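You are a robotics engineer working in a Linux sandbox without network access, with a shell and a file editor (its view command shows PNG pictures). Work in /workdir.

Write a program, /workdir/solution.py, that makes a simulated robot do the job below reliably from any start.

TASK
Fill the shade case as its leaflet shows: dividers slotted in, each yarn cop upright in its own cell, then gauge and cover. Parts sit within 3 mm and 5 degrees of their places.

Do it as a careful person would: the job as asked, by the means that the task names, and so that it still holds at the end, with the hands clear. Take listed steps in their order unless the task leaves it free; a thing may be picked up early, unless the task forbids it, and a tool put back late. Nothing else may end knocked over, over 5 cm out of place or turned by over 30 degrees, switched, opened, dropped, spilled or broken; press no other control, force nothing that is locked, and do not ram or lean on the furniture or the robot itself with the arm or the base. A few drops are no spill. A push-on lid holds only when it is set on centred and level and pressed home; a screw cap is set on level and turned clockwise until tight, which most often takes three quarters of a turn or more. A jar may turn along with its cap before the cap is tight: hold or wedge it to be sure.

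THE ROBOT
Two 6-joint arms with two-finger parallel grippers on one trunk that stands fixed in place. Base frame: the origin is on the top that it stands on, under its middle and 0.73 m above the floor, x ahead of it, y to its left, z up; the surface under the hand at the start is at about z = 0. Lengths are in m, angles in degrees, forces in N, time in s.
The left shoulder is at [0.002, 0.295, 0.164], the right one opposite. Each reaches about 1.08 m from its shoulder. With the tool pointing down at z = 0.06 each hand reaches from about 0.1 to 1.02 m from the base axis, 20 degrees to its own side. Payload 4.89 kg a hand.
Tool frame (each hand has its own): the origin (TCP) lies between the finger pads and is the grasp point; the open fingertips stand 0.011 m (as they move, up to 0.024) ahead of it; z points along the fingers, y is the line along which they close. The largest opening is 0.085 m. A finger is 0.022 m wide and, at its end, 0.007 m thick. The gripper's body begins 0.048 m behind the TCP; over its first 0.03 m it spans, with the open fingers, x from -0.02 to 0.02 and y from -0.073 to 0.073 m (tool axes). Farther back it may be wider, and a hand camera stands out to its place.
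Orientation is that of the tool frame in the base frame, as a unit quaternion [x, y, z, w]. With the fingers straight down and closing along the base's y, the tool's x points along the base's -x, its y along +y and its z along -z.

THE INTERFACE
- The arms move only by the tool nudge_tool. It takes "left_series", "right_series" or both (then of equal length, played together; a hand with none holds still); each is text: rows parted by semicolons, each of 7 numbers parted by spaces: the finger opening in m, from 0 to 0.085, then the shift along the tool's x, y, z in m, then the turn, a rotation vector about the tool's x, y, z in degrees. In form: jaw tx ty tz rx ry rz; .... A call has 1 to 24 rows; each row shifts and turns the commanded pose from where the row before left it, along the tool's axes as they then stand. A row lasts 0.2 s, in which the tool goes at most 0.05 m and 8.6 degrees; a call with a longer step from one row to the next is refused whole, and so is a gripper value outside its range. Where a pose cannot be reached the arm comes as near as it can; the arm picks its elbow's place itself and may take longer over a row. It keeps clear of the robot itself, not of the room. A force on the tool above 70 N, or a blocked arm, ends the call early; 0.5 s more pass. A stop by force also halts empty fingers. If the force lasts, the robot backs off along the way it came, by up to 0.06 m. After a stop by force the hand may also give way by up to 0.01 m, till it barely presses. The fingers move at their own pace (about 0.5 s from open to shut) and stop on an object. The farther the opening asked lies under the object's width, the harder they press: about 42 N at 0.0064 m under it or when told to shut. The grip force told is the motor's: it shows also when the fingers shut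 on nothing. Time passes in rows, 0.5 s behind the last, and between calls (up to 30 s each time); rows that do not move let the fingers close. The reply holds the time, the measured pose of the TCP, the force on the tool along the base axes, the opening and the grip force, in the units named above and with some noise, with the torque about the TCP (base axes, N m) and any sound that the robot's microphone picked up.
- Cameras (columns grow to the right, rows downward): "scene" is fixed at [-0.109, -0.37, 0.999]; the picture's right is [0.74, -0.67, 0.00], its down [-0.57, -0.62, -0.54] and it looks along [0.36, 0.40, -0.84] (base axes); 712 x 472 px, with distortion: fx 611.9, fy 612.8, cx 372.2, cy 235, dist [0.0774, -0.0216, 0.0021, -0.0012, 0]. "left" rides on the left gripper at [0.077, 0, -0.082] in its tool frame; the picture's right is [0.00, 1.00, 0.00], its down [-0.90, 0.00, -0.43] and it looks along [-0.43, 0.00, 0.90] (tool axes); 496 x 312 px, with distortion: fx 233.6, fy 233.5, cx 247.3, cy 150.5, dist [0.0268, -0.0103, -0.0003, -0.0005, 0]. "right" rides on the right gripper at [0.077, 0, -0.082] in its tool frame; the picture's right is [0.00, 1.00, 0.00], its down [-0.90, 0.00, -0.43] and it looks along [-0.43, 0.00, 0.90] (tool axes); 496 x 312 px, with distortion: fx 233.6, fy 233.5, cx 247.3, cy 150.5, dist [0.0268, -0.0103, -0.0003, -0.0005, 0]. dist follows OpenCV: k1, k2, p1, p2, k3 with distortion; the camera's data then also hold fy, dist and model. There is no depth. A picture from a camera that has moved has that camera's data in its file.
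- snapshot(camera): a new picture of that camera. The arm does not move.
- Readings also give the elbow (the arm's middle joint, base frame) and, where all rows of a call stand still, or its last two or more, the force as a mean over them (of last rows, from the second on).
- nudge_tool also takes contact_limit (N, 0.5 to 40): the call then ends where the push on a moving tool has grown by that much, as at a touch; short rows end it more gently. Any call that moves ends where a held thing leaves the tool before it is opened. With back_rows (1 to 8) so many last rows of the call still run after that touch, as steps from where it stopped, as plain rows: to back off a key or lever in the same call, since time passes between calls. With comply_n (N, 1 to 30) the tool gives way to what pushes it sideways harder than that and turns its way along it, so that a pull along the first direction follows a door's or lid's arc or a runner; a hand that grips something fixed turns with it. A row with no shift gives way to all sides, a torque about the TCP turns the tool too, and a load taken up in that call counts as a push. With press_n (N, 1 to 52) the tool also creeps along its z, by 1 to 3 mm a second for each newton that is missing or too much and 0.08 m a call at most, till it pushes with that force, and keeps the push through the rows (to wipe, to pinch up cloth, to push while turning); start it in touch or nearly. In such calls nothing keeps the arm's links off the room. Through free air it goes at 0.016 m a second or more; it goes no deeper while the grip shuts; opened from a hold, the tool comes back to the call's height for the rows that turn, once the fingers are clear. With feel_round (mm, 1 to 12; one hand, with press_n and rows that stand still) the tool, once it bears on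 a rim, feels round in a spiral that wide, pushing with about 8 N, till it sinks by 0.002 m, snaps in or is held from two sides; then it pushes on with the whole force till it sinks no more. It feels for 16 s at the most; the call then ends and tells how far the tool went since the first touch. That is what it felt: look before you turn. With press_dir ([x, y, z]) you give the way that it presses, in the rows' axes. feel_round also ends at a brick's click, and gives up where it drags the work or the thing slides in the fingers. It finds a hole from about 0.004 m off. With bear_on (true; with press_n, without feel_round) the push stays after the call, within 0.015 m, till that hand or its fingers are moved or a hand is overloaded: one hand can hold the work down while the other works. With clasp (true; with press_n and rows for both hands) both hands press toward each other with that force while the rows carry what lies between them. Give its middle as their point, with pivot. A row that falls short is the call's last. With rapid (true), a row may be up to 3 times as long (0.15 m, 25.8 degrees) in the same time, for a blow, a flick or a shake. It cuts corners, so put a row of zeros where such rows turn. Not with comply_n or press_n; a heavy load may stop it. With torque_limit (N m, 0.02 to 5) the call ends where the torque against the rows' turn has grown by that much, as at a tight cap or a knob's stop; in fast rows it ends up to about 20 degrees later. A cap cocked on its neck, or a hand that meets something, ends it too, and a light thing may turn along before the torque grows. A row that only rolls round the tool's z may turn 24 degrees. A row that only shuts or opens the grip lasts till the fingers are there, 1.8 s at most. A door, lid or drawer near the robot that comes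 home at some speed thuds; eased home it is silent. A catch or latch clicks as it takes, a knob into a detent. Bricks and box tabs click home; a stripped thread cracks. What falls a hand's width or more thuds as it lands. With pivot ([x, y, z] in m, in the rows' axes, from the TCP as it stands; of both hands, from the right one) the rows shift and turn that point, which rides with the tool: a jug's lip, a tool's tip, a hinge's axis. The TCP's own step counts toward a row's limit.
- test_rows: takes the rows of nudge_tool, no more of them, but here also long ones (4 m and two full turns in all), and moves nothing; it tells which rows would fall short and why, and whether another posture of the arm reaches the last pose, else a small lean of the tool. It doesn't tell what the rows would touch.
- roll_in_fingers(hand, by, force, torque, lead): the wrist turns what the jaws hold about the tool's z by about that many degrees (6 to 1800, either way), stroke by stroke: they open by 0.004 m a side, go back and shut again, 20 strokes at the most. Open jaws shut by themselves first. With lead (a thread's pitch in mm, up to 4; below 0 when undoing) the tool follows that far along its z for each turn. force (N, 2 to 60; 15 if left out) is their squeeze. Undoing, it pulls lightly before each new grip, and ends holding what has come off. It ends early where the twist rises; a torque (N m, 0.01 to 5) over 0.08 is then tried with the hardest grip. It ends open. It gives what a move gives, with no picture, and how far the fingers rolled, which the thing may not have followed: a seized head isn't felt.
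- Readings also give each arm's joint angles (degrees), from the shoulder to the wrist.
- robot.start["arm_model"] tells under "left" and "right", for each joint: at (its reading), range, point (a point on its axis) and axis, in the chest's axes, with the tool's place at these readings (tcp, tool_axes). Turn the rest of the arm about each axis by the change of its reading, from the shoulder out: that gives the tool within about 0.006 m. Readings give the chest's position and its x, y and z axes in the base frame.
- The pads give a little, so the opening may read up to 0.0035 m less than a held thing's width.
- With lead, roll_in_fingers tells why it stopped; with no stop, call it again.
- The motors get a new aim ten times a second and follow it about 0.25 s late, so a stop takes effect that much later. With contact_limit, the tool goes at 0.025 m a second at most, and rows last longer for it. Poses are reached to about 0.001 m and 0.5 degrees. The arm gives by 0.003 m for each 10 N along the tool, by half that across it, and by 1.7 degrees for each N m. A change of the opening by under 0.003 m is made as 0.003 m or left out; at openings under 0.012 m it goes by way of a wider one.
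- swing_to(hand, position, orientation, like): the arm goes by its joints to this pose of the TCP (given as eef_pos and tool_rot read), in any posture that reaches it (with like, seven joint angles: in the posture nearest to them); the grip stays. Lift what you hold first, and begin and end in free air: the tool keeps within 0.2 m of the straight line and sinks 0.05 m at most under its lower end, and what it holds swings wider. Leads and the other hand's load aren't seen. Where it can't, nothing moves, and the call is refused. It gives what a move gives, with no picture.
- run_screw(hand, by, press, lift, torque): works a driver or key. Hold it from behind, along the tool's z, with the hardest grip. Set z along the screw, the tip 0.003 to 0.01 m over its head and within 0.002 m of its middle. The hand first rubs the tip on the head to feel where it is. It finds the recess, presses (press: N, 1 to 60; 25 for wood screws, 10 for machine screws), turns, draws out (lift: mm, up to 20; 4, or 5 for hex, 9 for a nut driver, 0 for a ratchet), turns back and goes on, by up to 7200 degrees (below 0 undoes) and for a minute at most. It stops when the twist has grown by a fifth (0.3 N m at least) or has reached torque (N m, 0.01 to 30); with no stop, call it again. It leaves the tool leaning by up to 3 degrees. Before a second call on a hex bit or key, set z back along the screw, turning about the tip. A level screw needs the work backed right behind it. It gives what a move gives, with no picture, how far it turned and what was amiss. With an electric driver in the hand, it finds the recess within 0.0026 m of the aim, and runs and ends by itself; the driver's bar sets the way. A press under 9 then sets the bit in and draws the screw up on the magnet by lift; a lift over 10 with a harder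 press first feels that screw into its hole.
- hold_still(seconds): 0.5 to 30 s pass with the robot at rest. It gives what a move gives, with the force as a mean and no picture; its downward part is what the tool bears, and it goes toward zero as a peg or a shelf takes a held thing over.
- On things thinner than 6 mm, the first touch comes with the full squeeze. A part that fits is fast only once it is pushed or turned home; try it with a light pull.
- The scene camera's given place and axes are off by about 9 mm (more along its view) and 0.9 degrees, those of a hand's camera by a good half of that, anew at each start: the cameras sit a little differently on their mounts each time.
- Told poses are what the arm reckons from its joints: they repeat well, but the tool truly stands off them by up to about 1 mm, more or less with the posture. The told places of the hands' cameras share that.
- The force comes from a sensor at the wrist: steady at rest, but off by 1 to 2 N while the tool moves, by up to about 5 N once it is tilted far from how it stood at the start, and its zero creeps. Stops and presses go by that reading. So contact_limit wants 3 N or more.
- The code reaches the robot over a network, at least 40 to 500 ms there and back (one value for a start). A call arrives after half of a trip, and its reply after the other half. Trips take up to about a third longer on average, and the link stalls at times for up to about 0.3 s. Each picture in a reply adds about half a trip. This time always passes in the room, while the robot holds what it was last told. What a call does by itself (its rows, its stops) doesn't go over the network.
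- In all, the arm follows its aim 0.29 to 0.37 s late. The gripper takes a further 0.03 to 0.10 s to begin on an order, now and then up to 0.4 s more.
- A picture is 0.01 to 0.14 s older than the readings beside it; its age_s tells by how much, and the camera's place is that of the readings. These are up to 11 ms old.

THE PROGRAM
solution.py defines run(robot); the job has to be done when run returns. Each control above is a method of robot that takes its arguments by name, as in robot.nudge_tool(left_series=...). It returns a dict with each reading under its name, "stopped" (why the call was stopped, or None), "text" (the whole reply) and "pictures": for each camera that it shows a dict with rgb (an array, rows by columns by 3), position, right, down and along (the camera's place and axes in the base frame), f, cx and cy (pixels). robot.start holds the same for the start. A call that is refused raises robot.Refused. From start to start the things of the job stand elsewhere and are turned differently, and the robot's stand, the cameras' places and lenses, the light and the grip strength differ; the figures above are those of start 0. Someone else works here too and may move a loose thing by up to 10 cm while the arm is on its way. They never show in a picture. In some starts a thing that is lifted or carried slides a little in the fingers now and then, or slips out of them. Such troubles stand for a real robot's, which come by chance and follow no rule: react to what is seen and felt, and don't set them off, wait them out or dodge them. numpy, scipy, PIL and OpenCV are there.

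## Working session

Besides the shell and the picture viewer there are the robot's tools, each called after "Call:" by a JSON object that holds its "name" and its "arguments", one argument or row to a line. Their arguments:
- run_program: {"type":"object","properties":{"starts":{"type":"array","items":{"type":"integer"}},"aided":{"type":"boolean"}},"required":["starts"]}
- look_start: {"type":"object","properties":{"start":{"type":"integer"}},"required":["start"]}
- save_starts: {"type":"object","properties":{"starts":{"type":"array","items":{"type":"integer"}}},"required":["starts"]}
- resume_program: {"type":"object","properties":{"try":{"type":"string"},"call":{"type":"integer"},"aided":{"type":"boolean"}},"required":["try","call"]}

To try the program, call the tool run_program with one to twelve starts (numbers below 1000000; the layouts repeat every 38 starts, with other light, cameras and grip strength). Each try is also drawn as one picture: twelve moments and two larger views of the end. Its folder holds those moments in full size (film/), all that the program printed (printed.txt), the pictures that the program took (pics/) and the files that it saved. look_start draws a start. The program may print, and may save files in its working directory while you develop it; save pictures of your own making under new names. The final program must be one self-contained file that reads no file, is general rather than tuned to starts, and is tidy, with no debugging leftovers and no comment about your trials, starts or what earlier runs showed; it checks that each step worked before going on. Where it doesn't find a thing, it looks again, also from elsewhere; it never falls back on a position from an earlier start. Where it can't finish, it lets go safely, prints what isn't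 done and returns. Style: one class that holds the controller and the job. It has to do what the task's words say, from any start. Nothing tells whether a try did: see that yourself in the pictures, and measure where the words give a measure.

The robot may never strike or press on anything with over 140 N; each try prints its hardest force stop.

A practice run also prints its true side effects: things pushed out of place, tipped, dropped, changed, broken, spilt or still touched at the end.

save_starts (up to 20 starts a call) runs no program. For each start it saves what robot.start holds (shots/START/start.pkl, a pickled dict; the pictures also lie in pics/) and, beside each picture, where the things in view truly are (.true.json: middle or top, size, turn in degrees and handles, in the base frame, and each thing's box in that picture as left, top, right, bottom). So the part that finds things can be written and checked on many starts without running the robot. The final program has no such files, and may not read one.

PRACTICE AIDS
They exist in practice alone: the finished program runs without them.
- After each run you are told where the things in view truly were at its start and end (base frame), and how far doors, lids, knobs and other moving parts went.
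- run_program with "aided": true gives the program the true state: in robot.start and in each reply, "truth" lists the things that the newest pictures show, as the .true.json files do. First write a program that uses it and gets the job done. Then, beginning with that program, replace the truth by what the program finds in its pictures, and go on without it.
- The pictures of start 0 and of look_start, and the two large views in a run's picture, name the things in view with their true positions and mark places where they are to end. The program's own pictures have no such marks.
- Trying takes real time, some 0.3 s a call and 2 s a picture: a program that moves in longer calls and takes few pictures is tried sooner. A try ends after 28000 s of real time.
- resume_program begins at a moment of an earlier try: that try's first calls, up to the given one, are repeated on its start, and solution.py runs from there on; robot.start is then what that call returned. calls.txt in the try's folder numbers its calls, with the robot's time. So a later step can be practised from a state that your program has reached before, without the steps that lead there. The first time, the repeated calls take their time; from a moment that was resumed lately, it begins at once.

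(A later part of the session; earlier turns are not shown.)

```bash
cd /workdir; cat src/00_head.py src/35_cops.py src/40_kit.py
```

```text
"""Fills the shade case: long dividers, short dividers, twelve yarn cops, gauge, cover."""
from types import SimpleNamespace as Record

import cv2
import numpy as np
from scipy.ndimage import black_tophat, uniform_filter1d
from scipy.spatial.transform import Rotation

X, Y, Z = np.eye(3)
HANDS = ("right", "left")

# The arm. The left one is the mirror image of the right one.
ARM_BASE = np.array([0.06, -0.42, 0.164])
UPPER_ARM, FOREARM, ARM_OFFSET, WRIST_LINK, HAND_LENGTH = 0.425, 0.392, 0.134, 0.1, 0.242
JOINT_LOW = np.radians([-165, -90, 12, -60, 25, -170])
JOINT_HIGH = np.radians([165, 105, 158, 265, 155, 170])
JOINT_WEIGHTS = np.array([3, 3, 3, 1.5, 1.5, 1])
RESTS = np.radians([(*joints, 90, 0) for joints in ((0, -35, 115, 80), (-25, -35, 115, 80), (0, -40, 100, 105),
                                                    (-25, -40, 100, 105), (25, -15, 80, 65), (55, 0, 55, 35), (80, 0, 50, 20))])
CAMERA_AT = np.array([0.077, 0.0, -0.0815])
OPEN = 0.085
WRIST_MARGIN, ELBOW_MARGIN, BASE_MARGIN = 0.04, 0.028, 0.008
POST = np.array([[0, 0, 0.02, 0.055], [0, 0, 0.07, 0.055], [0.03, 0, 0.12, 0.035]]
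                + [[-0.02 - 0.16 * k, 0, 0.1 + 0.7 * k, 0.03] for k in np.linspace(0, 1, 20)])

# Heights over the table, and the parts' sizes along their own axes (z is up as they are to stand).
MAT, CASE_FLOOR, GAUGE_FLOOR, RIM, CLEAR = 0.009, 0.017, 0.0315, 0.0488, 0.105
SIZE = {"long": (0.201, 0.004, 0.03), "short": (0.151, 0.004, 0.03), "gauge": (0.07, 0.005, 0.046),
        "cop": (0.036, 0.036, 0.069), "cover": (0.222, 0.188, 0.106)}

# The bench in the case's frame (the middle of the cells, on the table): middle, lean about y, size.
FIXTURES = [((0, 0, -0.5), 0, (3, 3, 1)),                      # table
            ((0.12, 0, 0), 0, (0.58, 0.86, 2 * MAT)),          # mat
            ((0, -1.11, 0), 0, (3, 1, 3)),                     # side wall
            ((0.91, 0, 0), 0, (1, 3, 3)),                      # back wall
            ((0.367, 0, 0.112), 30, (0.16, 0.425, 0.33)),      # leaflet
            ((-0.007, 0, 0), 0, (0.22, 0.27, 2 * CASE_FLOOR)), # the case's plinth, then its walls
            ((0.0773, 0, 0), 0, (0.0085, 0.213, 2 * RIM)), ((-0.0853, 0, 0), 0, (0.0246, 0.213, 2 * RIM)),
            ((-0.008, 0.1023, 0), 0, (0.179, 0.0086, 2 * RIM)), ((-0.008, -0.1023, 0), 0, (0.179, 0.0086, 2 * RIM))]
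ROWS, COLUMNS, GAUGE_SLOT = (0.05, 0.0, -0.05), (0.075, 0.025, -0.025, -0.075), -0.0846

# Where the cameras look from: offsets from the case, and spots in the case's frame with an offset from each.
CASE_VIEWS = np.array([(0.1, 0.1, 0.2), (-0.1, 0.12, 0.2), (-0.08, -0.14, 0.18), (0.1, -0.12, 0.2), (0, 0, 0.2)])
CASE_PANS = (0, 18, -18, 18, -22)
BENCH = np.array([-0.33, 0.3, -0.64, 0.6])
BENCH_VIEWS = {"right": [(0.15, -0.02, (-0.1, 0, 0.33)), (0.1, -0.2, (-0.02, 0.12, 0.28)), (0.1, -0.36, (-0.08, 0.02, 0.33)),
                         (-0.12, -0.42, (0.18, 0.06, 0.3)), (-0.05, -0.25, (0.03, -0.03, 0.32)),
                         (-0.18, -0.2, (0.14, 0.05, 0.31)), (-0.17, 0.03, (0.1, 0, 0.33))],
               "left": [(-0.06, 0.29, (0.17, 0.04, 0.24)), (-0.06, 0.29, (-0.12, -0.1, 0.24)), (0.11, 0.32, (-0.06, 0.06, 0.36)),
                        (0.12, 0.12, (-0.08, 0.06, 0.33))]}

# The leaflet's order, row by row from the back left, with each yarn's tones against the mat (see tones).
YARNS = {"red": (-0.76, 0.96, 0.41), "pink": (-0.11, 0.38, -0.08), "orange": (-0.48, 0.49, 1.0),
         "yellow": (-0.37, 0.06, 1.16), "green": (-0.71, -0.63, 0.23), "teal": (-0.53, -1.06, -0.65),
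         "blue": (-0.83, -0.3, -0.87), "purple": (-0.5, 0.45, -0.64), "white": (0.16, -0.04, -0.11),
         "grey": (-0.29, -0.05, -0.14), "brown": (-0.79, 0.28, 0.3), "black": (-1.06, -0.02, -0.13)}
TIP_TONES = (0.2, 0.03, 0.13)
BACKGROUNDS = {"mat": (0, 0, 0), "shade": (-0.4, 0.02, 0.05), "table": (0.12, 0.04, 0.11), "wood": (-0.15, 0.08, 0.3),
               "case": (-0.35, 0.17, 0.1)}


# ---------------------------------------------------------------- the parts, as they look

def rings(profile, count):
    """Points and normals on a cop, for rings given as (radius, height over its foot, the normal's lean)."""
    spins = turn(Z, np.arange(count) * 360 / count)
    return (np.concatenate([spins @ (radius * X + (height - 0.0345) * Z) for radius, height, _ in profile]),
            np.concatenate([spins @ turn(Y, -lean) @ X for _, _, lean in profile]))


def box_skin(kind, offset):
    """Points and normals on a part's faces or, with an offset, that far out all round it."""
    points, normals = [], []
    for way in grid(*[[-1, 0, 1]] * 3):
        if np.abs(way).sum() == 1 or (offset and way.any()):
            spots = grid(*[[side * size / 2] if side else np.linspace(-size / 2, size / 2, int(size / 0.014) + 3)[1:-1]
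                           for side, size in zip(way, SIZE[kind])])
            points, normals = points + list(spots + offset * unit(way)), normals + [unit(way)] * len(spots)
    return np.array(points), np.array(normals)


def rectangle(half_x, half_y, height, count, sign=1):
    """The lines round a level rectangle, each with the way out of it (or into it)."""
    across = max(4, int(count * half_y / half_x))
    return [line for s in (1, -1) for line in (
        ((0.003 - half_x, s * half_y, height), (half_x - 0.003, s * half_y, height), count, sign * s * Y),
        ((s * half_x, -0.7 * half_y, height), (s * half_x, 0.7 * half_y, height), across, sign * s * X))]


# For each kind: where its colour shows (weight 1) and where it does not.
SKINS = {kind: [(1, *box_skin(kind, 0)), (-1, *box_skin(kind, 0.004))] for kind in ("long", "short", "gauge")}
SKINS["cop"] = [(1, *rings([(0.0175, height, 0) for height in (0.009, 0.022, 0.036, 0.05)] + [(0.012, 0.059, 45)], 10)),
                (-0.15, *rings([(0.012, 0, -90), (0.003, 0.069, 90)], 4)),
                (-1, *rings([(0.022, height, 0) for height in (0.01, 0.03, 0.05)]
                            + [(0.017, 0.064, 45), (0.014, 0.067, 70), (0.018, -0.002, -45), (0.012, -0.002, -85)], 12))]
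YARN = rings([(0.0172, 0.005, 0), (0.0177, 0.008, 0), (0.0176, 0.0536, 0), (0.006, 0.0638, 0)], 36)[0]
FOOT = rings([(0.0172, 0.005, 0)], 30)
TIP = rings([(0.0062, 0.0642, 0), (0.0062, 0.0675, 0), (0.0042, 0.069, 0)], 24)[0]
KNOB = rings([(0.0125, 0.0715, 0), (0.0125, 0.0835, 0), (0.0105, 0.0875, 0)], 24)[0]
SLOTS = [((c + s * 0.0023, -0.001, 0.015), (c + s * 0.0023, 0.001, 0.015), 2, -s * X) for c in (-0.05, 0, 0.05) for s in (1, -1)]
TOP_EDGES = {"long": along_lines(rectangle(0.1005, 0.002, 0.015, 24) + SLOTS),
             "short": along_lines(rectangle(0.0755, 0.002, 0.015, 24)),
             "cover": along_lines(rectangle(0.111, 0.094, 0.0245, 20) + rectangle(0.108, 0.091, 0.0245, 20, -1))}
SKINS["cover"] = [(1, *along_lines([(a, b, count, Z) for a, b, count, _ in rectangle(0.1095, 0.0925, 0.0245, 16)])[::2])]

# Where a plate shows dark marks that tell its top from its bottom: the slots, and the gauge's print.
MARKS = {"long": grid([-0.05, 0, 0.05], [0.002], [0.006, 0.01, 0.0145]),
         "short": grid([-0.025, 0.025], [0.002], [-0.006, -0.01, -0.0145]),
         "gauge": grid(np.arange(-0.015, 0.016, 0.003), [0.0025], [0.0045, 0.014, 0.017])}

WIDE_SEARCH = ((8, 4), (0, 3), (0, 2))


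def woodiness(view):
    """An image in which the dividers' wood stands over the mat, the case and the table."""
    light, red, yellow = np.moveaxis(cv2.GaussianBlur(view.tones, (0, 0), 0.7), -1, 0)
    return yellow - 1.35 * red + 0.25 * np.maximum(light - 0.05, 0) + 0.1 * np.minimum(light + 0.7, 0)


def likeness(view, colour):
    """For each pixel, how likely it shows yarn of that colour, a divider's wood, brass, or the cover's frame."""
    if not hasattr(view, "likeness"):
        smooth, chances = cv2.GaussianBlur(view.tones, (0, 0), 0.7), {}
        for name, tone in {**YARNS, **BACKGROUNDS}.items():
            light, red, yellow = np.moveaxis(smooth - np.float32(tone), -1, 0)
            width = float(0.04 + 0.2 * np.hypot(tone[1], tone[2]))
            misfit = np.maximum(light / 0.25, -light / 0.45) ** 2 + (red ** 2 + yellow ** 2) / width ** 2
            chances[name] = (1 + misfit / 8) ** -5 / width
        total = sum(chances.values()) + 0.01
        pale = (chances["white"] + chances["grey"]) * np.where(view.rgb[..., 0] > 250, np.float32(0.4), np.float32(1))
        view.likeness = {name: chance / total for name, chance in {**chances, "white": pale, "grey": pale}.items()}
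        light, red, yellow = np.moveaxis(smooth, -1, 0)
        brass = np.clip(5 * (yellow - red + 0.3 * np.maximum(light, 0)) - 1, 0, 1) * (red > -0.3)
        bright = np.maximum(brass, np.float32(0.6) * (view.rgb[..., :2].min(-1) > 251))
        view.likeness.update(wood=np.clip(20 * narrow(np.maximum(woodiness(view), 0), 49) - 0.6, 0, 1) * (1 - brass),
                             brass=bright - narrow(cv2.morphologyEx(bright, cv2.MORPH_CLOSE, np.ones((3, 3))), 7),
                             frame=np.minimum(3 * cv2.GaussianBlur(narrow(brass, 11), (0, 0), 3), 1))
    return view.likeness[colour]


def paint_out(view, colour, part):
    """Takes a part whose place is known out of the likeness of a colour."""
    pixels = project(view, apply(part.pose, corners_of(np.add(SIZE[part.kind], 0.004))))
    cv2.fillConvexPoly(likeness(view, colour), cv2.convexHull(pixels.astype(np.int32)), 0)


def lightness(views, pose):
    """How light a cop's yarn is against the bench round it."""
    levels, (_, points, normals) = [], SKINS["cop"][0]
    for view in views:
        skin = apply(pose, points)
        skin = skin[(dot(normals @ pose[:3, :3].T, unit(view.pose[:3, 3] - skin)) > 0.3) & in_sight(view, skin)]
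        bench = pose[:3, 3] * [1, 1, 0] + turn(Z, np.arange(0, 360, 15)) @ (0.04 * X) + MAT * Z
        bench = bench[in_sight(view, bench)]
        if len(skin) > 8 and len(bench) > 8:
            levels.append(np.percentile(sample(view.tones, project(view, skin))[:, 0], 80)
                          - np.percentile(sample(view.tones, project(view, bench))[:, 0], 70))
    return np.median(levels) if levels else np.nan


def scores(views, part, poses, solids=()):
    """How well the colours bear out a part at each pose (0 to 1), and how many pictures' worth of it is in sight."""
    total = worth = np.zeros(len(poses))
    for view in views:
        if not in_sight(view, poses[:, :3, 3]).any():
            continue
        eye, score = unit(apply(inverse(poses), view.pose[None, :3, 3])[:, 0]), 0.0
        for sign, points, normals in SKINS[part.kind][::-1]:
            facing = eye @ normals.T
            weights = np.maximum(0.35 - np.abs(facing) if sign == -1 else facing - 0.1, 0)
            spots = apply(poses, points)[weights > 0]
            values, seen = np.zeros(weights.shape), weights.copy()
            values[weights > 0] = sample(likeness(view, part.colour), project(view, spots))
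            seen[weights > 0] *= in_sight(view, spots, solids)
            score = score + sign * dot(values, seen) / (seen.sum(1) + 1e-9)
        share = seen.sum(1) / (weights.sum(1) + 1e-9)
        total, worth = total + share * score, worth + share
    return total / (worth + 0.3), worth


def contrast(view, first, second):
    """An image that falls by 1 from where the picture has the first tones to where it has the second."""
    change = np.subtract(first, second)
    direction = change * (0.25, 1, 1)
    return view.tones @ np.float32(direction / (direction @ change))


def part_edges(view, pose, part, solids):
    """The edges of a part that stand out in this view; of a cop among the others in the case, only its tip does."""
    if part.kind == "cop":
        (yarn, round_yarn), (tip, round_tip) = outline(view, pose, YARN, solids), outline(view, pose, TIP, solids, 16)
        bare = (inside(view, pose, TIP, yarn) < -1.5) & (yarn[:, 2] > -0.027)
        eye = apply(inverse(pose), view.pose[None, :3, 3])
        backed = (inside(view, pose, YARN, tip) > 1.5) & (eye[0, 2] > 0.035)
        foot, out = (values[dot(FOOT[1], unit(eye - FOOT[0])) > 0.15] for values in FOOT)
        into_wood = contrast(view, YARNS[part.colour], TIP_TONES)
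        edges = [(-into_wood, 0.06, tip[backed], round_tip[backed]),
                 (contrast(view, YARNS[part.colour], 0), 0.06, yarn[bare], round_yarn[bare]),
                 (into_wood, 0.06, *seen_edges(view, pose, foot, np.cross(Z, out), -Z, solids))]
        return edges[:1] if part.done else edges
    if part.kind == "gauge":
        points, normals = outline(view, pose, corners_of(SIZE["gauge"]), solids, 80)
        bare = (points[:, 2] > -0.008) | part.fallen
        return [(view.tones @ np.float32([0.4, -1, 1]), 0.03, points[bare], normals[bare])]
    if part.fallen and part.kind != "cover":
        axes = max(turn(X, np.arange(0, 360, 90)), key=lambda axes: (pose[:3, :3] @ axes)[2, 2])
        upper_face = [values @ axes.T for values in along_lines(rectangle(*np.abs(SIZE[part.kind] @ axes) / 2, 24))]
        return [(view.light, 0.02, *seen_edges(view, pose, *upper_face, solids)),
                (woodiness(view), 0.02, *outline(view, pose, corners_of(SIZE[part.kind]), solids, 40))]
    edges = seen_edges(view, pose, *TOP_EDGES[part.kind], solids)
    if part.kind == "cover":
        return [(view.tones[..., 2], 0.03, *edges), (view.tones[..., 1], 0.02, *outline(view, pose, KNOB, solids))]
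    return [(view.light, 0.02, *edges)]


def fit_part(views, part, pose, spread, solids=(), axes=np.eye(3), rounds=((4, 4), (0, 3), (0, 2))):
    """Refines a part's pose on its edges. spread is for a shift along and a turn about the given axes."""
    middle = frame(pose[:3, 3], axes)

    def place(values, view):
        return middle @ nudged(values[:6]) @ inverse(middle) @ pose, view.pose

    values, met, tried = fit_edges(views, lambda view, at: part_edges(view, at, part, solids), place, spread, rounds)
    return Record(pose=place(values, views[0])[0], share=met / max(tried, 1), tried=tried)


# ---------------------------------------------------------------- searching

# How far from a rough pose a part that stays level is expected: shift (m) and turn (rad).
LEVEL = [0.004, 0.004, 0.0004, 0.002, 0.002, 0.03]

# What a find must reach: the score of its colour, the share of its edges that are met, and their product.
LEAST = {"cop": (0.3, 0.42, 0.19), "gauge": (0.18, 0.52, 0.12)}

# The colours of the parts that may be taken for one that has fallen.
LOOK_ALIKES = {"wood": ("wood", "white"), "brass": ("yellow", "orange"), "frame": ()}


def ground(case, points):
    """The height of what a thing stands on at these points."""
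    x, y = np.moveaxis(apply(inverse(case), points), -1, 0)[:2]
    return np.where((abs(x) < 0.075) & (abs(y) < 0.1), CASE_FLOOR, MAT * ((x > -0.179) & (abs(y) < 0.439)))


def resting(kind, case, places):
    """Poses at rest, from rows of x, y, yaw and lean. What neither stands nor lies is propped on the mat's edge."""
    x, y, yaw, lean = np.transpose(places)
    axes = turn(Z, yaw) @ turn(X, lean)
    height = ground(case, np.stack([x, y, 0 * x], 1)) * (lean % 90 == 0) + np.abs(axes[:, 2]) @ SIZE[kind] / 2
    return frame(np.stack([x, y, height], 1), axes)


def colour_spots(views, part, height, area, solids, count):
    """The points at a height, clear of the solids, where a part's colour shows most."""
    plan = from_above(views, lambda view: likeness(view, part.colour), height, np.add(area, [-0.04, 0.04] * 2), 0.004)
    blobs = narrow(cv2.GaussianBlur(plan.values, (0, 0), 2), 15)
    blobs = np.pad(blobs[10:-10, 10:-10], 10)
    blobs[blobs > 0.08] *= distance_to(solids, plan.points[blobs > 0.08]) > (0.012 if part.kind == "cop" else 0.02)
    for _ in range(count):
        if blobs.max() > 0.08:
            spot = plan.points[np.unravel_index(blobs.argmax(), blobs.shape)]
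            blobs[np.linalg.norm(plan.points - spot, axis=-1) < 0.045] = 0
            yield spot


def climb(rate, starts, spread, count, rounds=4):
    """Searches at random, ever nearer to the best rows so far, for the row that rates highest; gives rating and row."""
    random, best = np.random.default_rng(0), starts
    for scale in np.geomspace(1, 0.12, rounds):
        trials = np.r_[best, best[np.arange(count) % len(best)] + random.normal(0, scale, (count, len(spread))) * spread]
        marks = rate(trials)
        best = trials[np.argsort(-marks)[:4]]
    return marks.max(), best[0]


def poses_at_rest(views, part, case, spot, solids):
    """For each way to stand or lie on the bench, the pose near a spot that the colours bear out best: (score, pose, spread)."""
    spread = [0.004, 0.004, 0.001] + [0.03] * 3 if part.kind == "cop" else LEVEL
    ways = [(0, 0)] + [(0, 90), (180, 90)] * int(ground(case, spot) < CASE_FLOOR)
    if part.kind == "cop" and set(ground(case, spot + grid([-0.03, 0.03], [-0.03, 0.03], [0]))) == {0, MAT}:
        ways += [(0, 22), (180, 22)]
    for yaw, lean in ways:
        score, place = climb(lambda places: scores(views, part, resting(part.kind, case, places), solids)[0],
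                             grid([spot[0]], [spot[1]], yaw + np.arange(0, 180, 15), [lean]), (0.01, 0.01, 20, 0), 48)
        yield score - 0.03 * (lean == 22), resting(part.kind, case, [place])[0], spread


def poses_anyhow(views, part, spot, solids):
    """The pose near a spot, in any direction, that the colours bear out best, and its reverse: (score, pose, spread)."""
    def poses(rows):
        return frame(rows[:, :3], turn(Z, rows[:, 3]) @ turn(X, rows[:, 4]))

    def rate(rows):
        return scores(views, part, poses(rows), solids)[0]

    score, row = climb(rate, grid(*spot[:, None], np.arange(0, 360, 30), np.arange(15, 180, 30)),
                       (0.01, 0.01, 0.012, 20, 20), 250)
    for flip in (0, 180):
        score, place = climb(rate, row[None] + (0, 0, 0, 0, flip), (0.004, 0.004, 0.004, 8, 8), 100)
        yield score, poses(place[None])[0], [0.004] * 3 + [0.1] * 3


def thin_lines(views, channel, height, area, solids):
    """A map, at that height, of what stands out as a thin line in one of the tones."""
    return from_above(views, lambda view: np.minimum(narrow(view.tones[..., channel], 15), 0.5), height, area, 0.002, solids)


def find_dividers(views, area, solids):
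    """The likeliest dividers that stand on the mat, by their light top edges, as (kind, pose)."""
    def pattern(x, y):
        return (x < 0.07) * (1.0 * (y < 0.002) - ((y > 0.004) & (y < 0.009)))

    plan, found = thin_lines(views, 0, 0.041, area, solids), []
    for score, pose in best_matches(plan, pattern, 0.075, np.arange(-90, 90, 2), 7, 0.14):
        steps = np.arange(-0.15, 0.1501, 0.002)
        spots = (apply(pose, grid(steps, [-0.007, -0.002, 0, 0.002, 0.007], [0])) - plan.points[0, 0]) / plan.cell
        values = sample(plan.values, spots[:, 1::-1]).reshape(-1, 5)
        present = np.clip(4 * (values[:, 1:4].max(1) - values[:, ::4].mean(1)) / score - 1.8, -1, 1)
        _, kind, middle = max((present[np.abs(steps - middle) < SIZE[kind][0] / 2].sum(), kind, middle)
                              for kind in ("long", "short") for middle in steps[np.abs(steps) < 0.05])
        if score > 0.15 and distance_to(solids, pose[:3, 3]) > 0.005:
            found.append((kind, pose @ frame((middle, 0, -0.015))))
    return found


def find_cover(views, area, solids, height=0.0865):
    """The likeliest level pose of the cover, by its brass frame at that height."""
    def pattern(x, y):
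        beyond = np.abs(np.maximum(x - 0.1095, y - 0.0925))
        return 1.0 * (beyond < 0.002) - ((beyond > 0.003) & (beyond < 0.007))

    plan = thin_lines(views, 2, height, area, solids)
    return best_matches(plan, pattern, 0.155, np.arange(-90, 90, 2))[0][1] @ frame(-0.0245 * Z)


def rough_places(views, part, area):
    """The likeliest places, at several heights, for a plate or the cover that has fallen, as level poses."""
    def pattern(x, y):
        return (x < half) * (1.0 * (y < 0.008) - ((y > 0.03) & (y < 0.04)))

    if part.kind == "cover":
        return [find_cover(views, area, (), height) for height in (0.0865, 0.1, 0.114, 0.127, 0.145)]
    half, matches = SIZE[part.kind][0] / 2, []
    for height in (0.015, 0.04, 0.065, 0.09):
        plan = from_above(views, lambda view: likeness(view, part.colour), height, area, 0.004, least=3)
        matches += best_matches(plan, pattern, half + 0.02, np.arange(-90, 90, 6), 3, half)
    return [pose for _, pose in sorted(matches, key=lambda match: -match[0])[:6]]


def poses_fallen(views, part, start, solids):
    """For each way to lean, the pose near a level one that the colours bear out best, as (score, pose)."""
    def poses(rows):
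        return start @ frame(rows[:, :3], turn(Z, rows[:, 3]) @ turn(Y, rows[:, 4]) @ turn(X, rows[:, 5]))

    slopes, spread = {"wood": ([-12, 0, 12], (0.015, 0.004, 0.008, 3, 4, 8)),
                      "brass": (np.arange(-60, 91, 30), (0.008, 0.008, 0.008, 15, 15, 10)),
                      "frame": ([0], (0.008, 0.008, 0.008, 3, 6, 6))}[part.colour]
    for roll in (0,) if part.kind == "cover" else (0, 50, -50, 90):
        score, row = climb(lambda rows: scores(views, part, poses(rows), solids)[0],
                           grid(np.multiply(spread[0], [-2, 0, 2]), [0], [0], [0], slopes, [roll]), spread, 60, 7)
        yield score, poses(row[None])[0]


def right_way_up(views, part, pose, solids):
    """Turns a plate's pose over, or slides it along, until its marks lie on dark ones; gives it, and how clearly they do."""
    slides, total, count = np.arange(-65, 66) / 1000, 0.0, 1.0
    for view in views:
        side = np.sign((view.pose[:3, 3] - pose[:3, 3]) @ pose[:3, 1])
        marks = MARKS[part.kind] * np.array([[[1, side, 1]], [[1, side, -1]]])
        seen = in_sight(view, apply(pose, marks), solids)[..., None]
        light = sample(view.tones[..., 0], project(view, apply(pose, marks[:, :, None] + slides[:, None] * X)))
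        total, count = total + (seen * black_tophat(light, (1, 1, 9))).sum(1), count + seen.sum(1)
    darkness = uniform_filter1d(total / count, 3)
    likely = np.array([[0.008], [-0.008]]) * pose[2, 2] - np.abs(slides) * (100 if part.kind == "gauge" else 3)
    over, slide = np.unravel_index((darkness + likely).argmax(), darkness.shape)
    return pose @ frame(slides[slide] * X, turn(X, 180 * over)), darkness[over, slide] - darkness[1 - over, slide]


def fit_fallen(views, part, area, solids):
    """Fits, the best first, of a plate or the cover that may be anywhere in an area and in any direction."""
    found, fits = [], []
    for start in rough_places(views, part, area):
        near = [shape for shape in solids[3:] if distance_to([shape], apply(start, hull(part.kind)[:, :3])).min() < 0.03]
        found += [(*option, near) for option in poses_fallen(views, part, start, near)]
    for _, pose, near in sorted(found, key=lambda option: -option[0])[:8]:
        fit = fit_part(views, part, pose, [0.004] * 3 + [0.15] * 3, solids)
        (score,), (worth,) = scores(views, part, fit.pose[None], near)
        fit.mark = score * fit.share * min(worth / 2.5, 1)
        fits.append(fit)
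    return sorted(fits, key=lambda fit: -fit.mark)
```

```bash
cd /workdir; cat src/45_grips.py src/60_plan.py
```

```text
# ---------------------------------------------------------------- holding

HALF_TURN = frame(axes=turn(Z, 180))
PLATES = ("long", "short", "gauge")
WIDTH = {"long": 0.004, "short": 0.004, "gauge": 0.005, "cop": 0.036, "cover": 0.0285}
TAKE = {"long": 0.02, "short": 0.02, "gauge": 0.017, "cop": 0.052, "cover": 0.05}
RELEASE = {"long": 0.014, "short": 0.014, "gauge": 0.0125, "cop": 0.044, "cover": 0.05}
TAKE_OVER = 0.03


def grips(kind):
    """The ways to hold a part, as its poses in the tool frame, and how much each is to be avoided."""
    def grip(ahead, lean, point, spin=0):
        return frame(ahead * Z, turn(Y, lean) @ turn(X, 180) @ turn(Z, spin)) @ frame(-np.array(point))

    if kind == "cop":
        ways = [(grip(0.014, lean, (0, 0, 0.0095)) if abs(lean) < 30 else grip(0.016, lean, (0, 0, 0.013)), abs(lean) / 40)
                for lean in (0, 12, -12, 25, -25, 40, -40, 55, -55, 70, -70, 80, -80, 95, -95, 110, -110, 125, -125)]
        ways += [(grip(0.016, lean, (0, 0, -0.021)), 4) for lean in (110, -110, 125, -125, 140, -140, 155, -155)]
    elif kind == "cover":
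        ways = [(grip(0, 0, (0, 0, 0.054), spin), 0.3 * (spin != 90)) for spin in range(0, 180, 30)]
    else:
        best, others = {"long": (0.025, (-0.035, -0.025, 0, 0.035)), "short": (0, (-0.008, 0.008, 0.048)),
                        "gauge": (0, (-0.012, 0.012))}[kind]
        height = SIZE[kind][2] / 2 - 0.006 + 0.002 * (kind == "gauge")
        ways = [(grip(0.016, lean, (x, 0, height)), 40 * abs(x - best) + abs(lean) / 10)
                for x in (best, *others) for lean in (0, 15, -15, 30, -30)]
    if kind != "cop":
        ways += [(held_as @ HALF_TURN, dislike) for held_as, dislike in ways]
    return np.array([way[0] for way in ways]), np.array([way[1] for way in ways])


def other_grips(kind):
    """All the other ways to hold a plate that has fallen, as for grips, in groups of one width."""
    for width in (size for size in SIZE[kind] if size < OPEN):
        held_as, dislike = [], []
        for axes in Rotation.create_group("O").as_matrix():
            length, across, depth = np.abs(axes @ SIZE[kind])
            if np.isclose(across, width) and length > 0.02:
                x, lean, skew = grid(np.linspace(-1, 1, 7) * (length / 2 - 0.011), np.arange(-40, 41, 20),
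                                     np.arange(-30, 31, 15) if width > 0.01 else [0]).T
                reach = min(depth / 2, 0.014) + width / 2 * np.sin(np.radians(abs(skew))) - 0.011 * np.tan(np.radians(abs(lean)))
                held_as += list(frame((fingertips(width) - reach)[:, None] * Z, turn(Y, lean) @ turn(X, skew))
                                @ frame(depth / 2 * Z - x[:, None] * X, axes))
                dislike += list(abs(lean) / 15 + abs(skew) / 10 + 5 * abs(x))
        held_as, dislike = np.array(held_as), np.array(dislike)
        fits = gap_between(carried(held_as, hull(kind)), hand_spheres(width + TAKE[kind] - WIDTH[kind])) > 0
        yield held_as[fits], dislike[fits]


def end_grips():
    """The ways to hold a lying cop by its two ends, as for grips."""
    return frame(0.006 * Z, np.transpose([[Z, X, Y], [Z, -X, -Y]], (0, 2, 1))), np.zeros(2)


def wider(kind, held_as):
    """By how much a part is wider between the fingers, with such grips, than with the usual ones."""
    return 0.0 if kind == "cover" else SIZE[kind][np.abs(held_as.reshape(-1, 4, 4)[0, 1, :3]).argmax()] - WIDTH[kind]


def alike(kind):
    """The turns about its own axis that make no difference to a part."""
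    return frame(axes=turn(Z, np.arange(0, 360, 15 if kind == "cop" else 360)))


def shapes(kind, pose, shrink=0.0):
    """The solids that make up a part."""
    if kind == "cover":
        return [solid(pose @ frame(-0.014 * Z), (*SIZE[kind][:2], 0.078)), solid(pose, (0.025, 0.025, SIZE[kind][2]), True)]
    return [solid(pose, np.subtract(SIZE[kind], shrink * (kind == "cop")), kind == "cop")]


def rack(kind, pose):
    """The solids that a plate stands in at the start."""
    foot = frame((*pose[:2, 3], MAT + 0.0065), pose[:3, :3])
    if kind == "gauge":
        return [solid(foot, (0.083, 0.022, 0.014))]
    return [solid(foot @ frame(share * SIZE[kind][0] * X), (0.009, 0.019, 0.013)) for share in (-0.36, 0.36)]


def underside(spheres):
    """The height of the lowest point of spheres."""
    return (spheres[..., 2] - spheres[..., 3]).min(-1)


def lowest(poses, spheres):
    """The same for spheres that ride on poses."""
    return underside(carried(poses, spheres))


def way_in(kind, poses, tools):
    """For parts at poses and the tool poses that grip them: the way in along the fingers, then up until all is clear."""
    low = lowest(tools, hand_spheres(TAKE[kind]))
    hover = np.maximum((CLEAR - low) / np.maximum(-tools[..., 2, 2], 0.45), 0.05)[..., None]
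    rise = np.maximum(CLEAR - np.minimum(lowest(poses, hull(kind)), low), 0.02)[..., None]
    return np.stack([tools @ frame(-share * hover * Z) for share in (1, 0.5, 0.2, 0)]
                    + [frame(share * rise * Z) @ tools for share in (0.3, 1)], -3)


def way_out(kind, poses, tools):
    """For parts set down at poses by the tool: the way down from where they are clear, and the empty hand's way back."""
    fingers = hand_spheres(RELEASE[kind])
    back = tools @ frame(-0.045 * Z)
    rise = np.maximum(CLEAR - np.minimum(lowest(poses, hull(kind)), lowest(tools, fingers)), 0.02)[..., None]
    return np.stack([frame(rise * Z) @ tools, frame(0.3 * rise * Z) @ tools, tools, tools @ frame(-0.02 * Z), back,
                     frame(np.maximum(CLEAR + 0.01 - lowest(back, fingers), 0)[..., None] * Z) @ back], -3)


def least_cost(plans):
    """The cost of the best of the plans; a high one if there is none."""
    return min([plan.cost for plan in plans] + [99])


def settled(kind, case, pose):
    """The pose at rest on the bench that is meant by a measured one, if there is one near it."""
    lean = np.degrees(np.arccos(np.clip(pose[2, 2], -1, 1)))
    level = np.cross(Z, pose[:3, 2]) if lean > 45 else pose[:3, 0]
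    rest = resting(kind, case, [(*pose[:2, 3], np.degrees(np.arctan2(level[1], level[0])), 90 * (lean > 45))])[0]
    return rest if abs(lean - 90 * (lean > 45)) < 5 and abs(rest[2, 3] - pose[2, 3]) < 0.004 else pose


def parts_in_order():
    """The parts in the leaflet's order, each with its place in the case's frame."""
    def part(name, kind, x, y, yaw, colour):
        home = frame((x, y, (GAUGE_FLOOR if kind == "gauge" else CASE_FLOOR) + SIZE[kind][2] / 2), turn(Z, yaw))
        return Record(name=name, kind=kind, colour=colour, home=home, pose=None, last=None, grip=None, done=False,
                      racked=True, fallen=False, tries=0, failures=dict.fromkeys(HANDS, 0))

    return ([part(f"{where} long divider", "long", x, 0, 90, "wood") for where, x in (("back", 0.025), ("front", -0.025))]
            + [part(f"{where} short divider", "short", 0, y, 0, "wood")
               for where, y in (("left", 0.05), ("middle", 0), ("right", -0.05))]
            + [part(f"{colour} cop", "cop", x, y, 0, colour) for colour, (x, y) in zip(YARNS, grid(ROWS, COLUMNS))]
            + [part("gauge", "gauge", GAUGE_SLOT, 0, 90, "brass"), part("cover", "cover", -0.008, 0, 90, "frame")])

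    # ------------------------------------------------------------ planning

    def judge(self, hand, ways, opening, part, held_as=None):
        """What it costs to run the tool along each of the ways (inf if it cannot), and where the other arm waits then."""
        shape, ways = ways.shape[:-3], ways.reshape((-1,) + ways.shape[-3:])
        joints = joints_for(hand, ways)
        costs, rests = np.full(len(ways), np.inf), np.zeros(len(ways), int)
        with np.errstate(invalid="ignore"):
            usable = np.flatnonzero(np.abs(np.diff(joints, axis=1)).max((1, 2)) < 0.9)
        solids, spheres, other = self.solids(part), hand_spheres(opening), other_hand(hand)
        room, swept = np.ones(len(usable)), np.zeros((len(usable), 0, 4))
        for step in np.argsort(ways[:, :, 2, 3].sum(0)):
            moving, margin = self.clearance(hand, joints[usable, step], spheres, solids)
            if held_as is not None and step > 3:
                load = apply(ways[usable, step] @ held_as.reshape(-1, 4, 4)[usable], hull(part.kind)[:, :3])
                margin = np.minimum(margin, distance_to(solids[2:], load).min(1) + 0.006)
            kept = margin > 0.0015
            usable, room = usable[kept], np.minimum(room, margin)[kept]
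            swept = np.concatenate([swept[kept], moving[kept]], 1)
        for rank, rest in enumerate(self.rests(other)):
            apart = gap_between(swept, self.other_arm(hand, RESTS[rest])) - 0.012
            cost = 250 * np.maximum(0.009 - np.minimum(room, apart), 0) + 0.3 * (rank > 0) \
                + 0.1 * np.abs(joints[usable, 0] - self.joints(hand)).max(1) + 3 * np.maximum(joints[usable, 0, 0] - 1.4, 0)
            better = (apart > 0) & (cost < costs[usable])
            costs[usable[better]], rests[usable[better]] = cost[better], rest
            usable, room, swept = (values[apart < 0.009] for values in (usable, room, swept))
        barred = np.linalg.norm(wrist_of(ways)[:, :, None] - self.barred[hand], axis=-1).min((1, 2))
        return (costs + 60 * np.maximum(0.1 - barred, 0)).reshape(shape), rests.reshape(shape)

    def takes(self, hand, part, poses, held_as):
        """What it costs to take a part that is at each of the poses with each of the grips, and the other arm's rest."""
        tools = poses @ inverse(held_as)
        costs, rests = np.full(tools.shape[:-2], np.inf), np.zeros(tools.shape[:-2], int)
        steep = (-tools[..., 2, 2] > 0.45) & (np.abs(tools[..., 2, 1]) < 0.55)
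        opening = TAKE[part.kind] + wider(part.kind, held_as)
        poses, held_as = (np.broadcast_to(values, tools.shape)[steep] for values in (poses, held_as))
        costs[steep], rests[steep] = self.judge(hand, way_in(part.kind, poses, tools[steep]), opening, part, held_as)
        return costs + 3 * np.abs(tools[..., 2, 1]), rests

    def puts(self, hand, part, poses, held_as):
        """What it costs to set a part down at each of the poses with each of the grips, and the other arm's rest."""
        tools, opening = poses @ inverse(held_as), RELEASE[part.kind] + wider(part.kind, held_as)
        return self.judge(hand, way_out(part.kind, np.broadcast_to(poses, tools.shape), tools), opening, part)

    def destinations(self, part, home):
        """Lists of poses that a part may be taken to, the best list first, with the costs of the single poses."""
        if part.kind == "cop":
            if home:
                yield "home", self.case @ part.home @ alike("cop"), np.zeros(len(alike("cop")))
            yield from self.bench_places(part)
        elif not home:
            yield self.spare_places(part)
        else:
            poses = self.case @ part.home @ np.array([np.eye(4), HALF_TURN])
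            yield "home", poses, 2.0 * (poses[:, :3, 0] @ part.last[:3, 0] < 0)

    def bench_places(self, part):
        """Free places on the bench to stand a cop on, then to lay it on such that it can be taken on from there."""
        spots = apply(self.case, grid(np.arange(-0.14, 0.18, 0.02), np.arange(-0.39, 0.4, 0.02), [0.022]))
        free = distance_to(self.solids(part)[2:], spots)
        reach, moved = (np.linalg.norm(spots[:, :2] - point[:2], axis=1) for point in (ARM_BASE, part.last[:, 3]))
        costs = 2.5 + moved + 2 * (moved < 0.1) - 20 * np.minimum(free, 0.1) + self.random.uniform(0, 0.2, len(spots))
        chosen = []
        for index in np.argsort(costs):
            if (free[index] > 0.045 and 0.3 < reach[index] < 0.85
                    and all(np.linalg.norm(spots[index] - spots[k]) > 0.07 for k in chosen)):
                chosen.append(index)
        if not chosen:
            return
        places = np.array([(*spots[index, :2], yaw, 0) for index in chosen[:8] for yaw in range(0, 360, 30)])
        costs = np.repeat(costs[chosen[:8]], 12)
        yield "stand", resting("cop", self.case, places), costs + 3
        poses = resting("cop", self.case, places + (0, 0, 0, 90))[:, None] @ alike("cop")[[6, 18]]
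        held_as = grips("cop")[0]
        onward = held_as[(-held_as[:, 2, 2] > 0.5) & (-held_as[:, 2, 2] < 0.8)][:, None, None]
        further = np.min([self.takes(hand, part, poses, onward)[0].min((0, 2)) for hand in HANDS], 0)
        yield "lay", poses.reshape(-1, 4, 4), np.repeat(costs + np.minimum(further, 6) + 4, 2)

    def spare_places(self, part):
        """Places on the mat where the cover or a plate stands well clear of everything."""
        places = grid(np.arange(-0.06, 0.3, 0.02), np.arange(-0.38, 0.39, 0.02), np.arange(0, 360, 15))
        poses = self.case @ frame(np.c_[places[:, :2], np.full(len(places), MAT + SIZE[part.kind][2] / 2)], turn(Z, places[:, 2]))
        loose = [other.pose[:3, 3] for other in self.parts if other.pose is not None and other is not part]
        room = np.minimum(distance_to(self.solids(part)[2:], apply(poses, hull(part.kind)[::4, :3])).min(1) + 0.02,
                          distance_to(shapes(part.kind, np.eye(4)), apply(inverse(poses), np.array(loose))).min(1))
        shift, rotation = (np.linalg.norm(values, axis=1) for values in difference(part.last, poses))
        costs = np.where(room > 0.035, 60 * np.maximum(0.06 - room, 0) + 5 * shift + rotation / 90, np.inf)
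        return "stand", poses[np.argsort(costs)[:30]], np.sort(costs)[:30]

    def variety(self, part, count):
        """Random costs that bring other grips forward once taking a part has failed."""
        return self.random.uniform(0, 0.5 * sum(part.failures.values()), count)

    def plan(self, part, home=True):
        """Ways to take a part such that it can be set down at its place or else somewhere handier, the best first."""
        plans = self.plan_grips(part, home, *grips(part.kind))
        if part.fallen and part.kind in PLATES and least_cost(plans) > 7:
            plans += self.plan_passing(part)
        if part.kind == "cop" and least_cost(plans) > 20:
            plans += self.plan_grips(part, False, *end_grips())
        return sorted((plan for plan in plans if np.isfinite(plan.cost)), key=lambda plan: plan.cost)[:8]

    def plan_grips(self, part, home, held_as, dislike):
        """Such ways with these grips, in no order."""
        dislike = dislike + self.variety(part, len(dislike))
        takes, plans = {}, []
        for name, targets, target_costs in self.destinations(part, home):
            for hand in HANDS:
                handicap = 0.7 * (hand == "left") + 1.5 * part.failures[hand]
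                if hand not in takes:
                    takes[hand] = self.takes(hand, part, part.pose @ alike(part.kind), held_as[:, None])
                costs, rests = takes[hand]
                least = costs.min(1) + dislike + handicap
                for grip in np.argsort(least):
                    if least[grip] + target_costs.min() >= least_cost(plans) + 1:
                        break
                    put = (target_costs + self.puts(hand, part, targets, held_as[grip])[0]).min()
                    plans += [Record(cost=costs[grip, way] + dislike[grip] + handicap + put, hand=hand, to=name,
                                     grip=held_as[grip], turned=alike(part.kind)[way], rest=rests[grip, way])
                              for way in np.argsort(costs[grip])[:2]]
            if least_cost(plans) < 5:
                break
        return plans

    def take_overs(self, hand, part, giving):
        """What it costs a hand to take a plate over from the other's grips, with each of its usual ones, and slot it in."""
        held_as, dislike = grips(part.kind)
        homes = self.case @ part.home @ np.array([np.eye(4), HALF_TURN])
        onward = dislike + self.puts(hand, part, homes, held_as[:, None])[0].min(1)
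        giver = carried(inverse(giving), hand_spheres(TAKE[part.kind] + wider(part.kind, giving)))
        apart = gap_between(giver[:, None], carried(inverse(held_as), hand_spheres(TAKE_OVER)))
        return np.where(apart > 0.011, onward + 200 * np.maximum(0.018 - apart, 0), np.inf)

    def plan_passing(self, part):
        """Ways to take a fallen plate such that the other hand can take it over."""
        plans = []
        for held_as, dislike in other_grips(part.kind):
            for hand in HANDS:
                costs, rests = self.takes(hand, part, part.pose, held_as)
                costs += dislike + 1.5 * part.failures[hand] + self.variety(part, len(costs))
                usable = np.flatnonzero(np.isfinite(costs))
                if len(usable):
                    costs[usable] += self.take_overs(other_hand(hand), part, held_as[usable]).min(1) + 0.7 * (hand == "right") + 5
                plans += [Record(cost=costs[k], hand=hand, to="pass", grip=held_as[k], turned=np.eye(4), rest=rests[k])
                          for k in np.argsort(costs)[:4]]
        return plans

    def meetings(self, held_as):
        """Poses in the air, the best first, at which a plate can be held with each hand's grip, and each hand can draw back."""
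        poses = frame(self.random.uniform((0.25, -0.25, 0.2), (0.55, 0.25, 0.45), (4000, 3)),
                      Rotation.from_quat(self.random.normal(size=(4000, 4))).as_matrix())
        drawn_back = frame(np.outer([0, -0.07], Z))
        joints = np.array([joints_for(hand, (poses @ inverse(held_as[hand]))[:, None] @ drawn_back) for hand in HANDS])
        costs = np.abs(joints[:, :, 0] - RESTS[0]).max(-1).sum(0) + 2 * np.abs(np.diff(joints, axis=2)).max((0, 2, 3))
        order = np.argsort(costs)[:min(np.isfinite(costs).sum(), 150)]
        (right, right_room), (left, left_room) = (
            self.clearance(hand, angles[order].reshape(-1, 6), hand_spheres(OPEN), self.solids())
            for hand, angles in zip(HANDS, joints))
        room = np.min([right_room, left_room, gap_between(right[:, :31], left) - 0.015, gap_between(right, left[:, :31]) - 0.015]
                      + [underside(arm) - CLEAR for arm in (right, left)], 0)
        return poses[order[room.reshape(-1, 2).min(1) > 0.015]][:3]

    def ranked(self, hand, part, name, poses, costs):
        """The best of the poses to set the held part down at, as plans."""
        more, rests = self.puts(hand, part, poses, part.grip)
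        costs = costs + more
        return [Record(cost=costs[k], to=name, target=poses[k], rest=rests[k])
                for k in np.argsort(costs)[:5] if np.isfinite(costs[k])]

    def plan_put(self, hand, part, home):
        """Places to set the held part down at, the best first."""
        plans = []
        for destination in self.destinations(part, home):
            plans += self.ranked(hand, part, *destination)
            if least_cost(plans) < 4:
                break
        return sorted(plans, key=lambda plan: plan.cost)
```

```bash
cd /workdir; grep -n "PLAN pink" runs/039_start170/log.txt | head; awk '/PLAN pink/{f=1} f' runs/039_start170/log.txt | cut -c1-220 | head -80
```

```text
190:[325 647s] PLAN pink cop [ 185.3 -305.3   43.5] ['right home lean-40 cost1.6'] cpu0.9
195:[334 670s] PLAN pink cop [ 184.8 -306.1   43.5] ['right home lean-40 cost1.8'] cpu1.0
200:[343 694s] PLAN pink cop [ 184.1 -306.    43.6] ['right home lean-40 cost1.8'] cpu1.0
205:[352 717s] PLAN pink cop [ 184.9 -306.9   43.6] ['right home lean-40 cost1.8'] cpu1.0
210:[361 741s] PLAN pink cop [ 184.3 -306.3   43.6] ['right home lean-40 cost1.8'] cpu0.9
215:[370 764s] PLAN pink cop [ 184.2 -306.2   43.7] ['right home lean-40 cost1.8'] cpu1.0
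220:[379 788s] PLAN pink cop [ 184.5 -306.2   43.7] ['right home lean-40 cost1.8'] cpu0.9
225:[389 814s] PLAN pink cop [ 184.2 -305.8   43.7] ['right home lean-40 cost1.8'] cpu1.0
230:[398 837s] PLAN pink cop [ 184.4 -305.2   43.7] ['right home lean-40 cost1.8'] cpu0.9
235:[407 859s] PLAN pink cop [ 184.6 -306.2   43.7] ['right home lean-40 cost1.7'] cpu1.2
[325 647s] PLAN pink cop [ 185.3 -305.3   43.5] ['right home lean-40 cost1.6'] cpu0.9
   confirm v38 pink cop True sh0.75/24 moved [-0.5 -0.8  0. ] err[-1.2 -1.1 -0.5] tilt0/0
   GONE black cop
   pick None None
[334 670s] identify v39-41 cpu0 missing: [] black cop [ 285.3 -447.1   18. ] z0.00
[334 670s] PLAN pink cop [ 184.8 -306.1   43.5] ['right home lean-40 cost1.8'] cpu1.0
   confirm v42 pink cop True sh0.80/25 moved [-0.7  0.1  0. ] err[-1.9 -1.  -0.4] tilt0/0
   GONE black cop
   pick None None
[343 694s] identify v43-45 cpu0 missing: [] black cop [ 285.2 -446.7   18. ] z0.00
[343 694s] PLAN pink cop [ 184.1 -306.    43.6] ['right home lean-40 cost1.8'] cpu1.0
   confirm v46 pink cop True sh0.75/24 moved [ 0.7 -0.9  0. ] err[-1.1 -1.9 -0.4] tilt0/0
   GONE black cop
   pick None None
[352 717s] identify v47-49 cpu0 missing: [] black cop [ 285.4 -446.9   18. ] z0.00
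[352 717s] PLAN pink cop [ 184.9 -306.9   43.6] ['right home lean-40 cost1.8'] cpu1.0
   confirm v50 pink cop True sh0.79/24 moved [-0.6  0.6  0. ] err[-1.7 -1.3 -0.4] tilt0/0
   GONE black cop
   pick None None
[361 741s] identify v51-53 cpu0 missing: [] black cop [ 285.5 -446.9   18. ] z0.00
[361 741s] PLAN pink cop [ 184.3 -306.3   43.6] ['right home lean-40 cost1.8'] cpu0.9
   confirm v54 pink cop True sh0.83/24 moved [-0.1  0.1  0. ] err[-1.8 -1.2 -0.3] tilt0/0
   GONE black cop
   pick None None
[370 764s] identify v55-57 cpu0 missing: [] black cop [ 285.3 -446.9   18. ] z0.00
[370 764s] PLAN pink cop [ 184.2 -306.2   43.7] ['right home lean-40 cost1.8'] cpu1.0
   confirm v58 pink cop True sh0.65/31 moved [0.4 0.  0. ] err[-1.5 -1.2 -0.3] tilt0/0
   GONE black cop
   pick None None
[379 788s] identify v59-61 cpu0 missing: [] black cop [ 285.4 -446.7   18. ] z0.00
[379 788s] PLAN pink cop [ 184.5 -306.2   43.7] ['right home lean-40 cost1.8'] cpu0.9
   confirm v62 pink cop True sh0.79/24 moved [-0.3  0.4  0. ] err[-1.8 -0.8 -0.3] tilt0/0
   GONE black cop
   pick None None
[389 814s] identify v63-65 cpu0 missing: [] black cop [ 285.3 -446.9   18. ] z0.00
[389 814s] PLAN pink cop [ 184.2 -305.8   43.7] ['right home lean-40 cost1.8'] cpu1.0
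   confirm v66 pink cop True sh0.79/24 moved [ 0.2  0.6 -0. ] err[-1.6 -0.2 -0.3] tilt0/0
   GONE black cop
   pick None None
[398 837s] identify v67-69 cpu0 missing: [] black cop [ 285.2 -446.8   18. ] z0.00
[398 837s] PLAN pink cop [ 184.4 -305.2   43.7] ['right home lean-40 cost1.8'] cpu0.9
   confirm v70 pink cop True sh0.68/31 moved [ 0.2 -1.   0. ] err[-1.4 -1.2 -0.3] tilt0/0
   GONE black cop
   pick None None
[407 859s] identify v71-73 cpu0 missing: [] black cop [ 285.3 -446.9   18. ] z0.00
[407 859s] PLAN pink cop [ 184.6 -306.2   43.7] ['right home lean-40 cost1.7'] cpu1.2
   confirm v74 pink cop True sh0.83/24 moved [-0.5  0.2  0. ] err[-1.9 -0.9 -0.2] tilt0/0
   GONE black cop
   pick None None
[415 881s] identify v75-77 cpu0 missing: [] black cop [ 285.2 -447.    18. ] z0.00
[415 881s] PLAN pink cop [ 184.1 -305.9   43.8] ['right home lean-40 cost1.8'] cpu1.0
   confirm v78 pink cop True sh0.79/24 moved [0.1 0.3 0. ] err[-1.8 -0.7 -0.2] tilt0/0
   GONE black cop
   pick None None
[425 906s] identify v79-81 cpu0 missing: [] black cop [ 285.6 -447.    18. ] z0.00
[425 906s] PLAN pink cop [ 184.2 -305.7   43.8] ['right home lean-40 cost1.8'] cpu0.9
   confirm v82 pink cop True sh0.76/25 moved [0.1 0.6 0. ] err[-1.7 -0.1 -0.2] tilt0/0
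   GONE black cop
   pick None None
[435 931s] identify v83-85 cpu0 missing: [] black cop [ 285.4 -447.    18. ] z0.00
[435 931s] PLAN pink cop [ 184.3 -305.1   43.8] ['right home lean-40 cost1.8'] cpu1.0
   confirm v86 pink cop True sh0.83/24 moved [0.4 0.1 0. ] err[-1.3  0.  -0.2] tilt0/0
   GONE black cop
   pick None None
[445 956s] identify v87-89 cpu0 missing: [] black cop [ 285.4 -446.9   18. ] z0.00
[445 956s] PLAN pink cop [ 184.7 -305.    43.8] ['right home lean-40 cost1.8'] cpu0.9
   confirm v90 pink cop True sh0.83/24 moved [0.2 0.3 0. ] err[-1.1  0.3 -0.1] tilt0/0
   GONE black cop
   pick None None
[454 979s] identify v91-93 cpu0 missing: [] black cop [ 285.4 -447.    18. ] z0.00
AUDIT [] [1.  0.2 0.1] -0.33 pink cop [-218.1 -369.7   -7.5] tilt0 yaw92.0 orange cop [-101.9 -350.7   -7.5] tilt0 yaw95.0 yellow cop [ -11.6 -262.7   -7.5] tilt0 yaw57.0 green cop [ -68.4 -240.    -7.5] tilt0 yaw-160.0 
[464 1009s] END ['pink cop', 'orange cop', 'yellow cop', 'green cop', 'teal cop', 'blue cop', 'purple cop', 'white cop', 'grey cop', 'brown cop', 'black cop', 'gauge', 'cover']
```

```bash
cd /workdir/dev; cat ld.py | head -50; grep -n "black" ../runs/039_start170/log.txt | head -8 | cut -c1-900; ./pd ld.py 039_start170 '[38,39,40,41]' 2 1.4
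```

```text
from fake import *
def load(run,ns):
    """views and the job as it stood at the last of them"""
    D=[pickle.load(open(glob.glob(f'/workdir/runs/{run}')[0]+f'/v{n:03d}.pkl','rb')) for n in ns]
    j=ShadeCaseJob(Fake()); d=D[-1]; j.case=d['case']; j.racks=[Record(**r) for r in d['racks']]
    for p,q in zip(j.parts,d['parts']): p.__dict__.update(q)
    V=[Record(**d) for d in D]
    for v in V: prepare(v,j.case,j.solids()[2:] if j.case is not None else ())
    return j,V
def draw(v,pose,kind,col=(255,0,255),im=None):
    im=v.rgb.copy() if im is None else im
    pts=YARN if kind=='cop' else hull(kind)[:,:3]
    for p in project(v,apply(pose,pts)): cv2.circle(im,(int(round(p[0])),int(round(p[1]))),0,col,-1)
    return im
def show(run,ns,c=3,sc=1.0):
    tile([pickle.load(open(glob.glob(f'/workdir/runs/{run}')[0]+f'/v{n:03d}.pkl','rb'))['rgb'][::-1,::-1] for n in ns],c,sc,ns)
if __name__=='__main__': show(sys.argv[1],list(eval(sys.argv[2])),int(sys.argv[3]) if len(sys.argv)>3 else 3,float(sys.argv[4]) if len(sys.argv)>4 else 1.0)
192:   GONE black cop
194:[334 670s] identify v39-41 cpu0 missing: [] black cop [ 285.3 -447.1   18. ] z0.00
197:   GONE black cop
199:[343 694s] identify v43-45 cpu0 missing: [] black cop [ 285.2 -446.7   18. ] z0.00
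202:   GONE black cop
204:[352 717s] identify v47-49 cpu0 missing: [] black cop [ 285.4 -446.9   18. ] z0.00
207:   GONE black cop
209:[361 741s] identify v51-53 cpu0 missing: [] black cop [ 285.5 -446.9   18. ] z0.00
```

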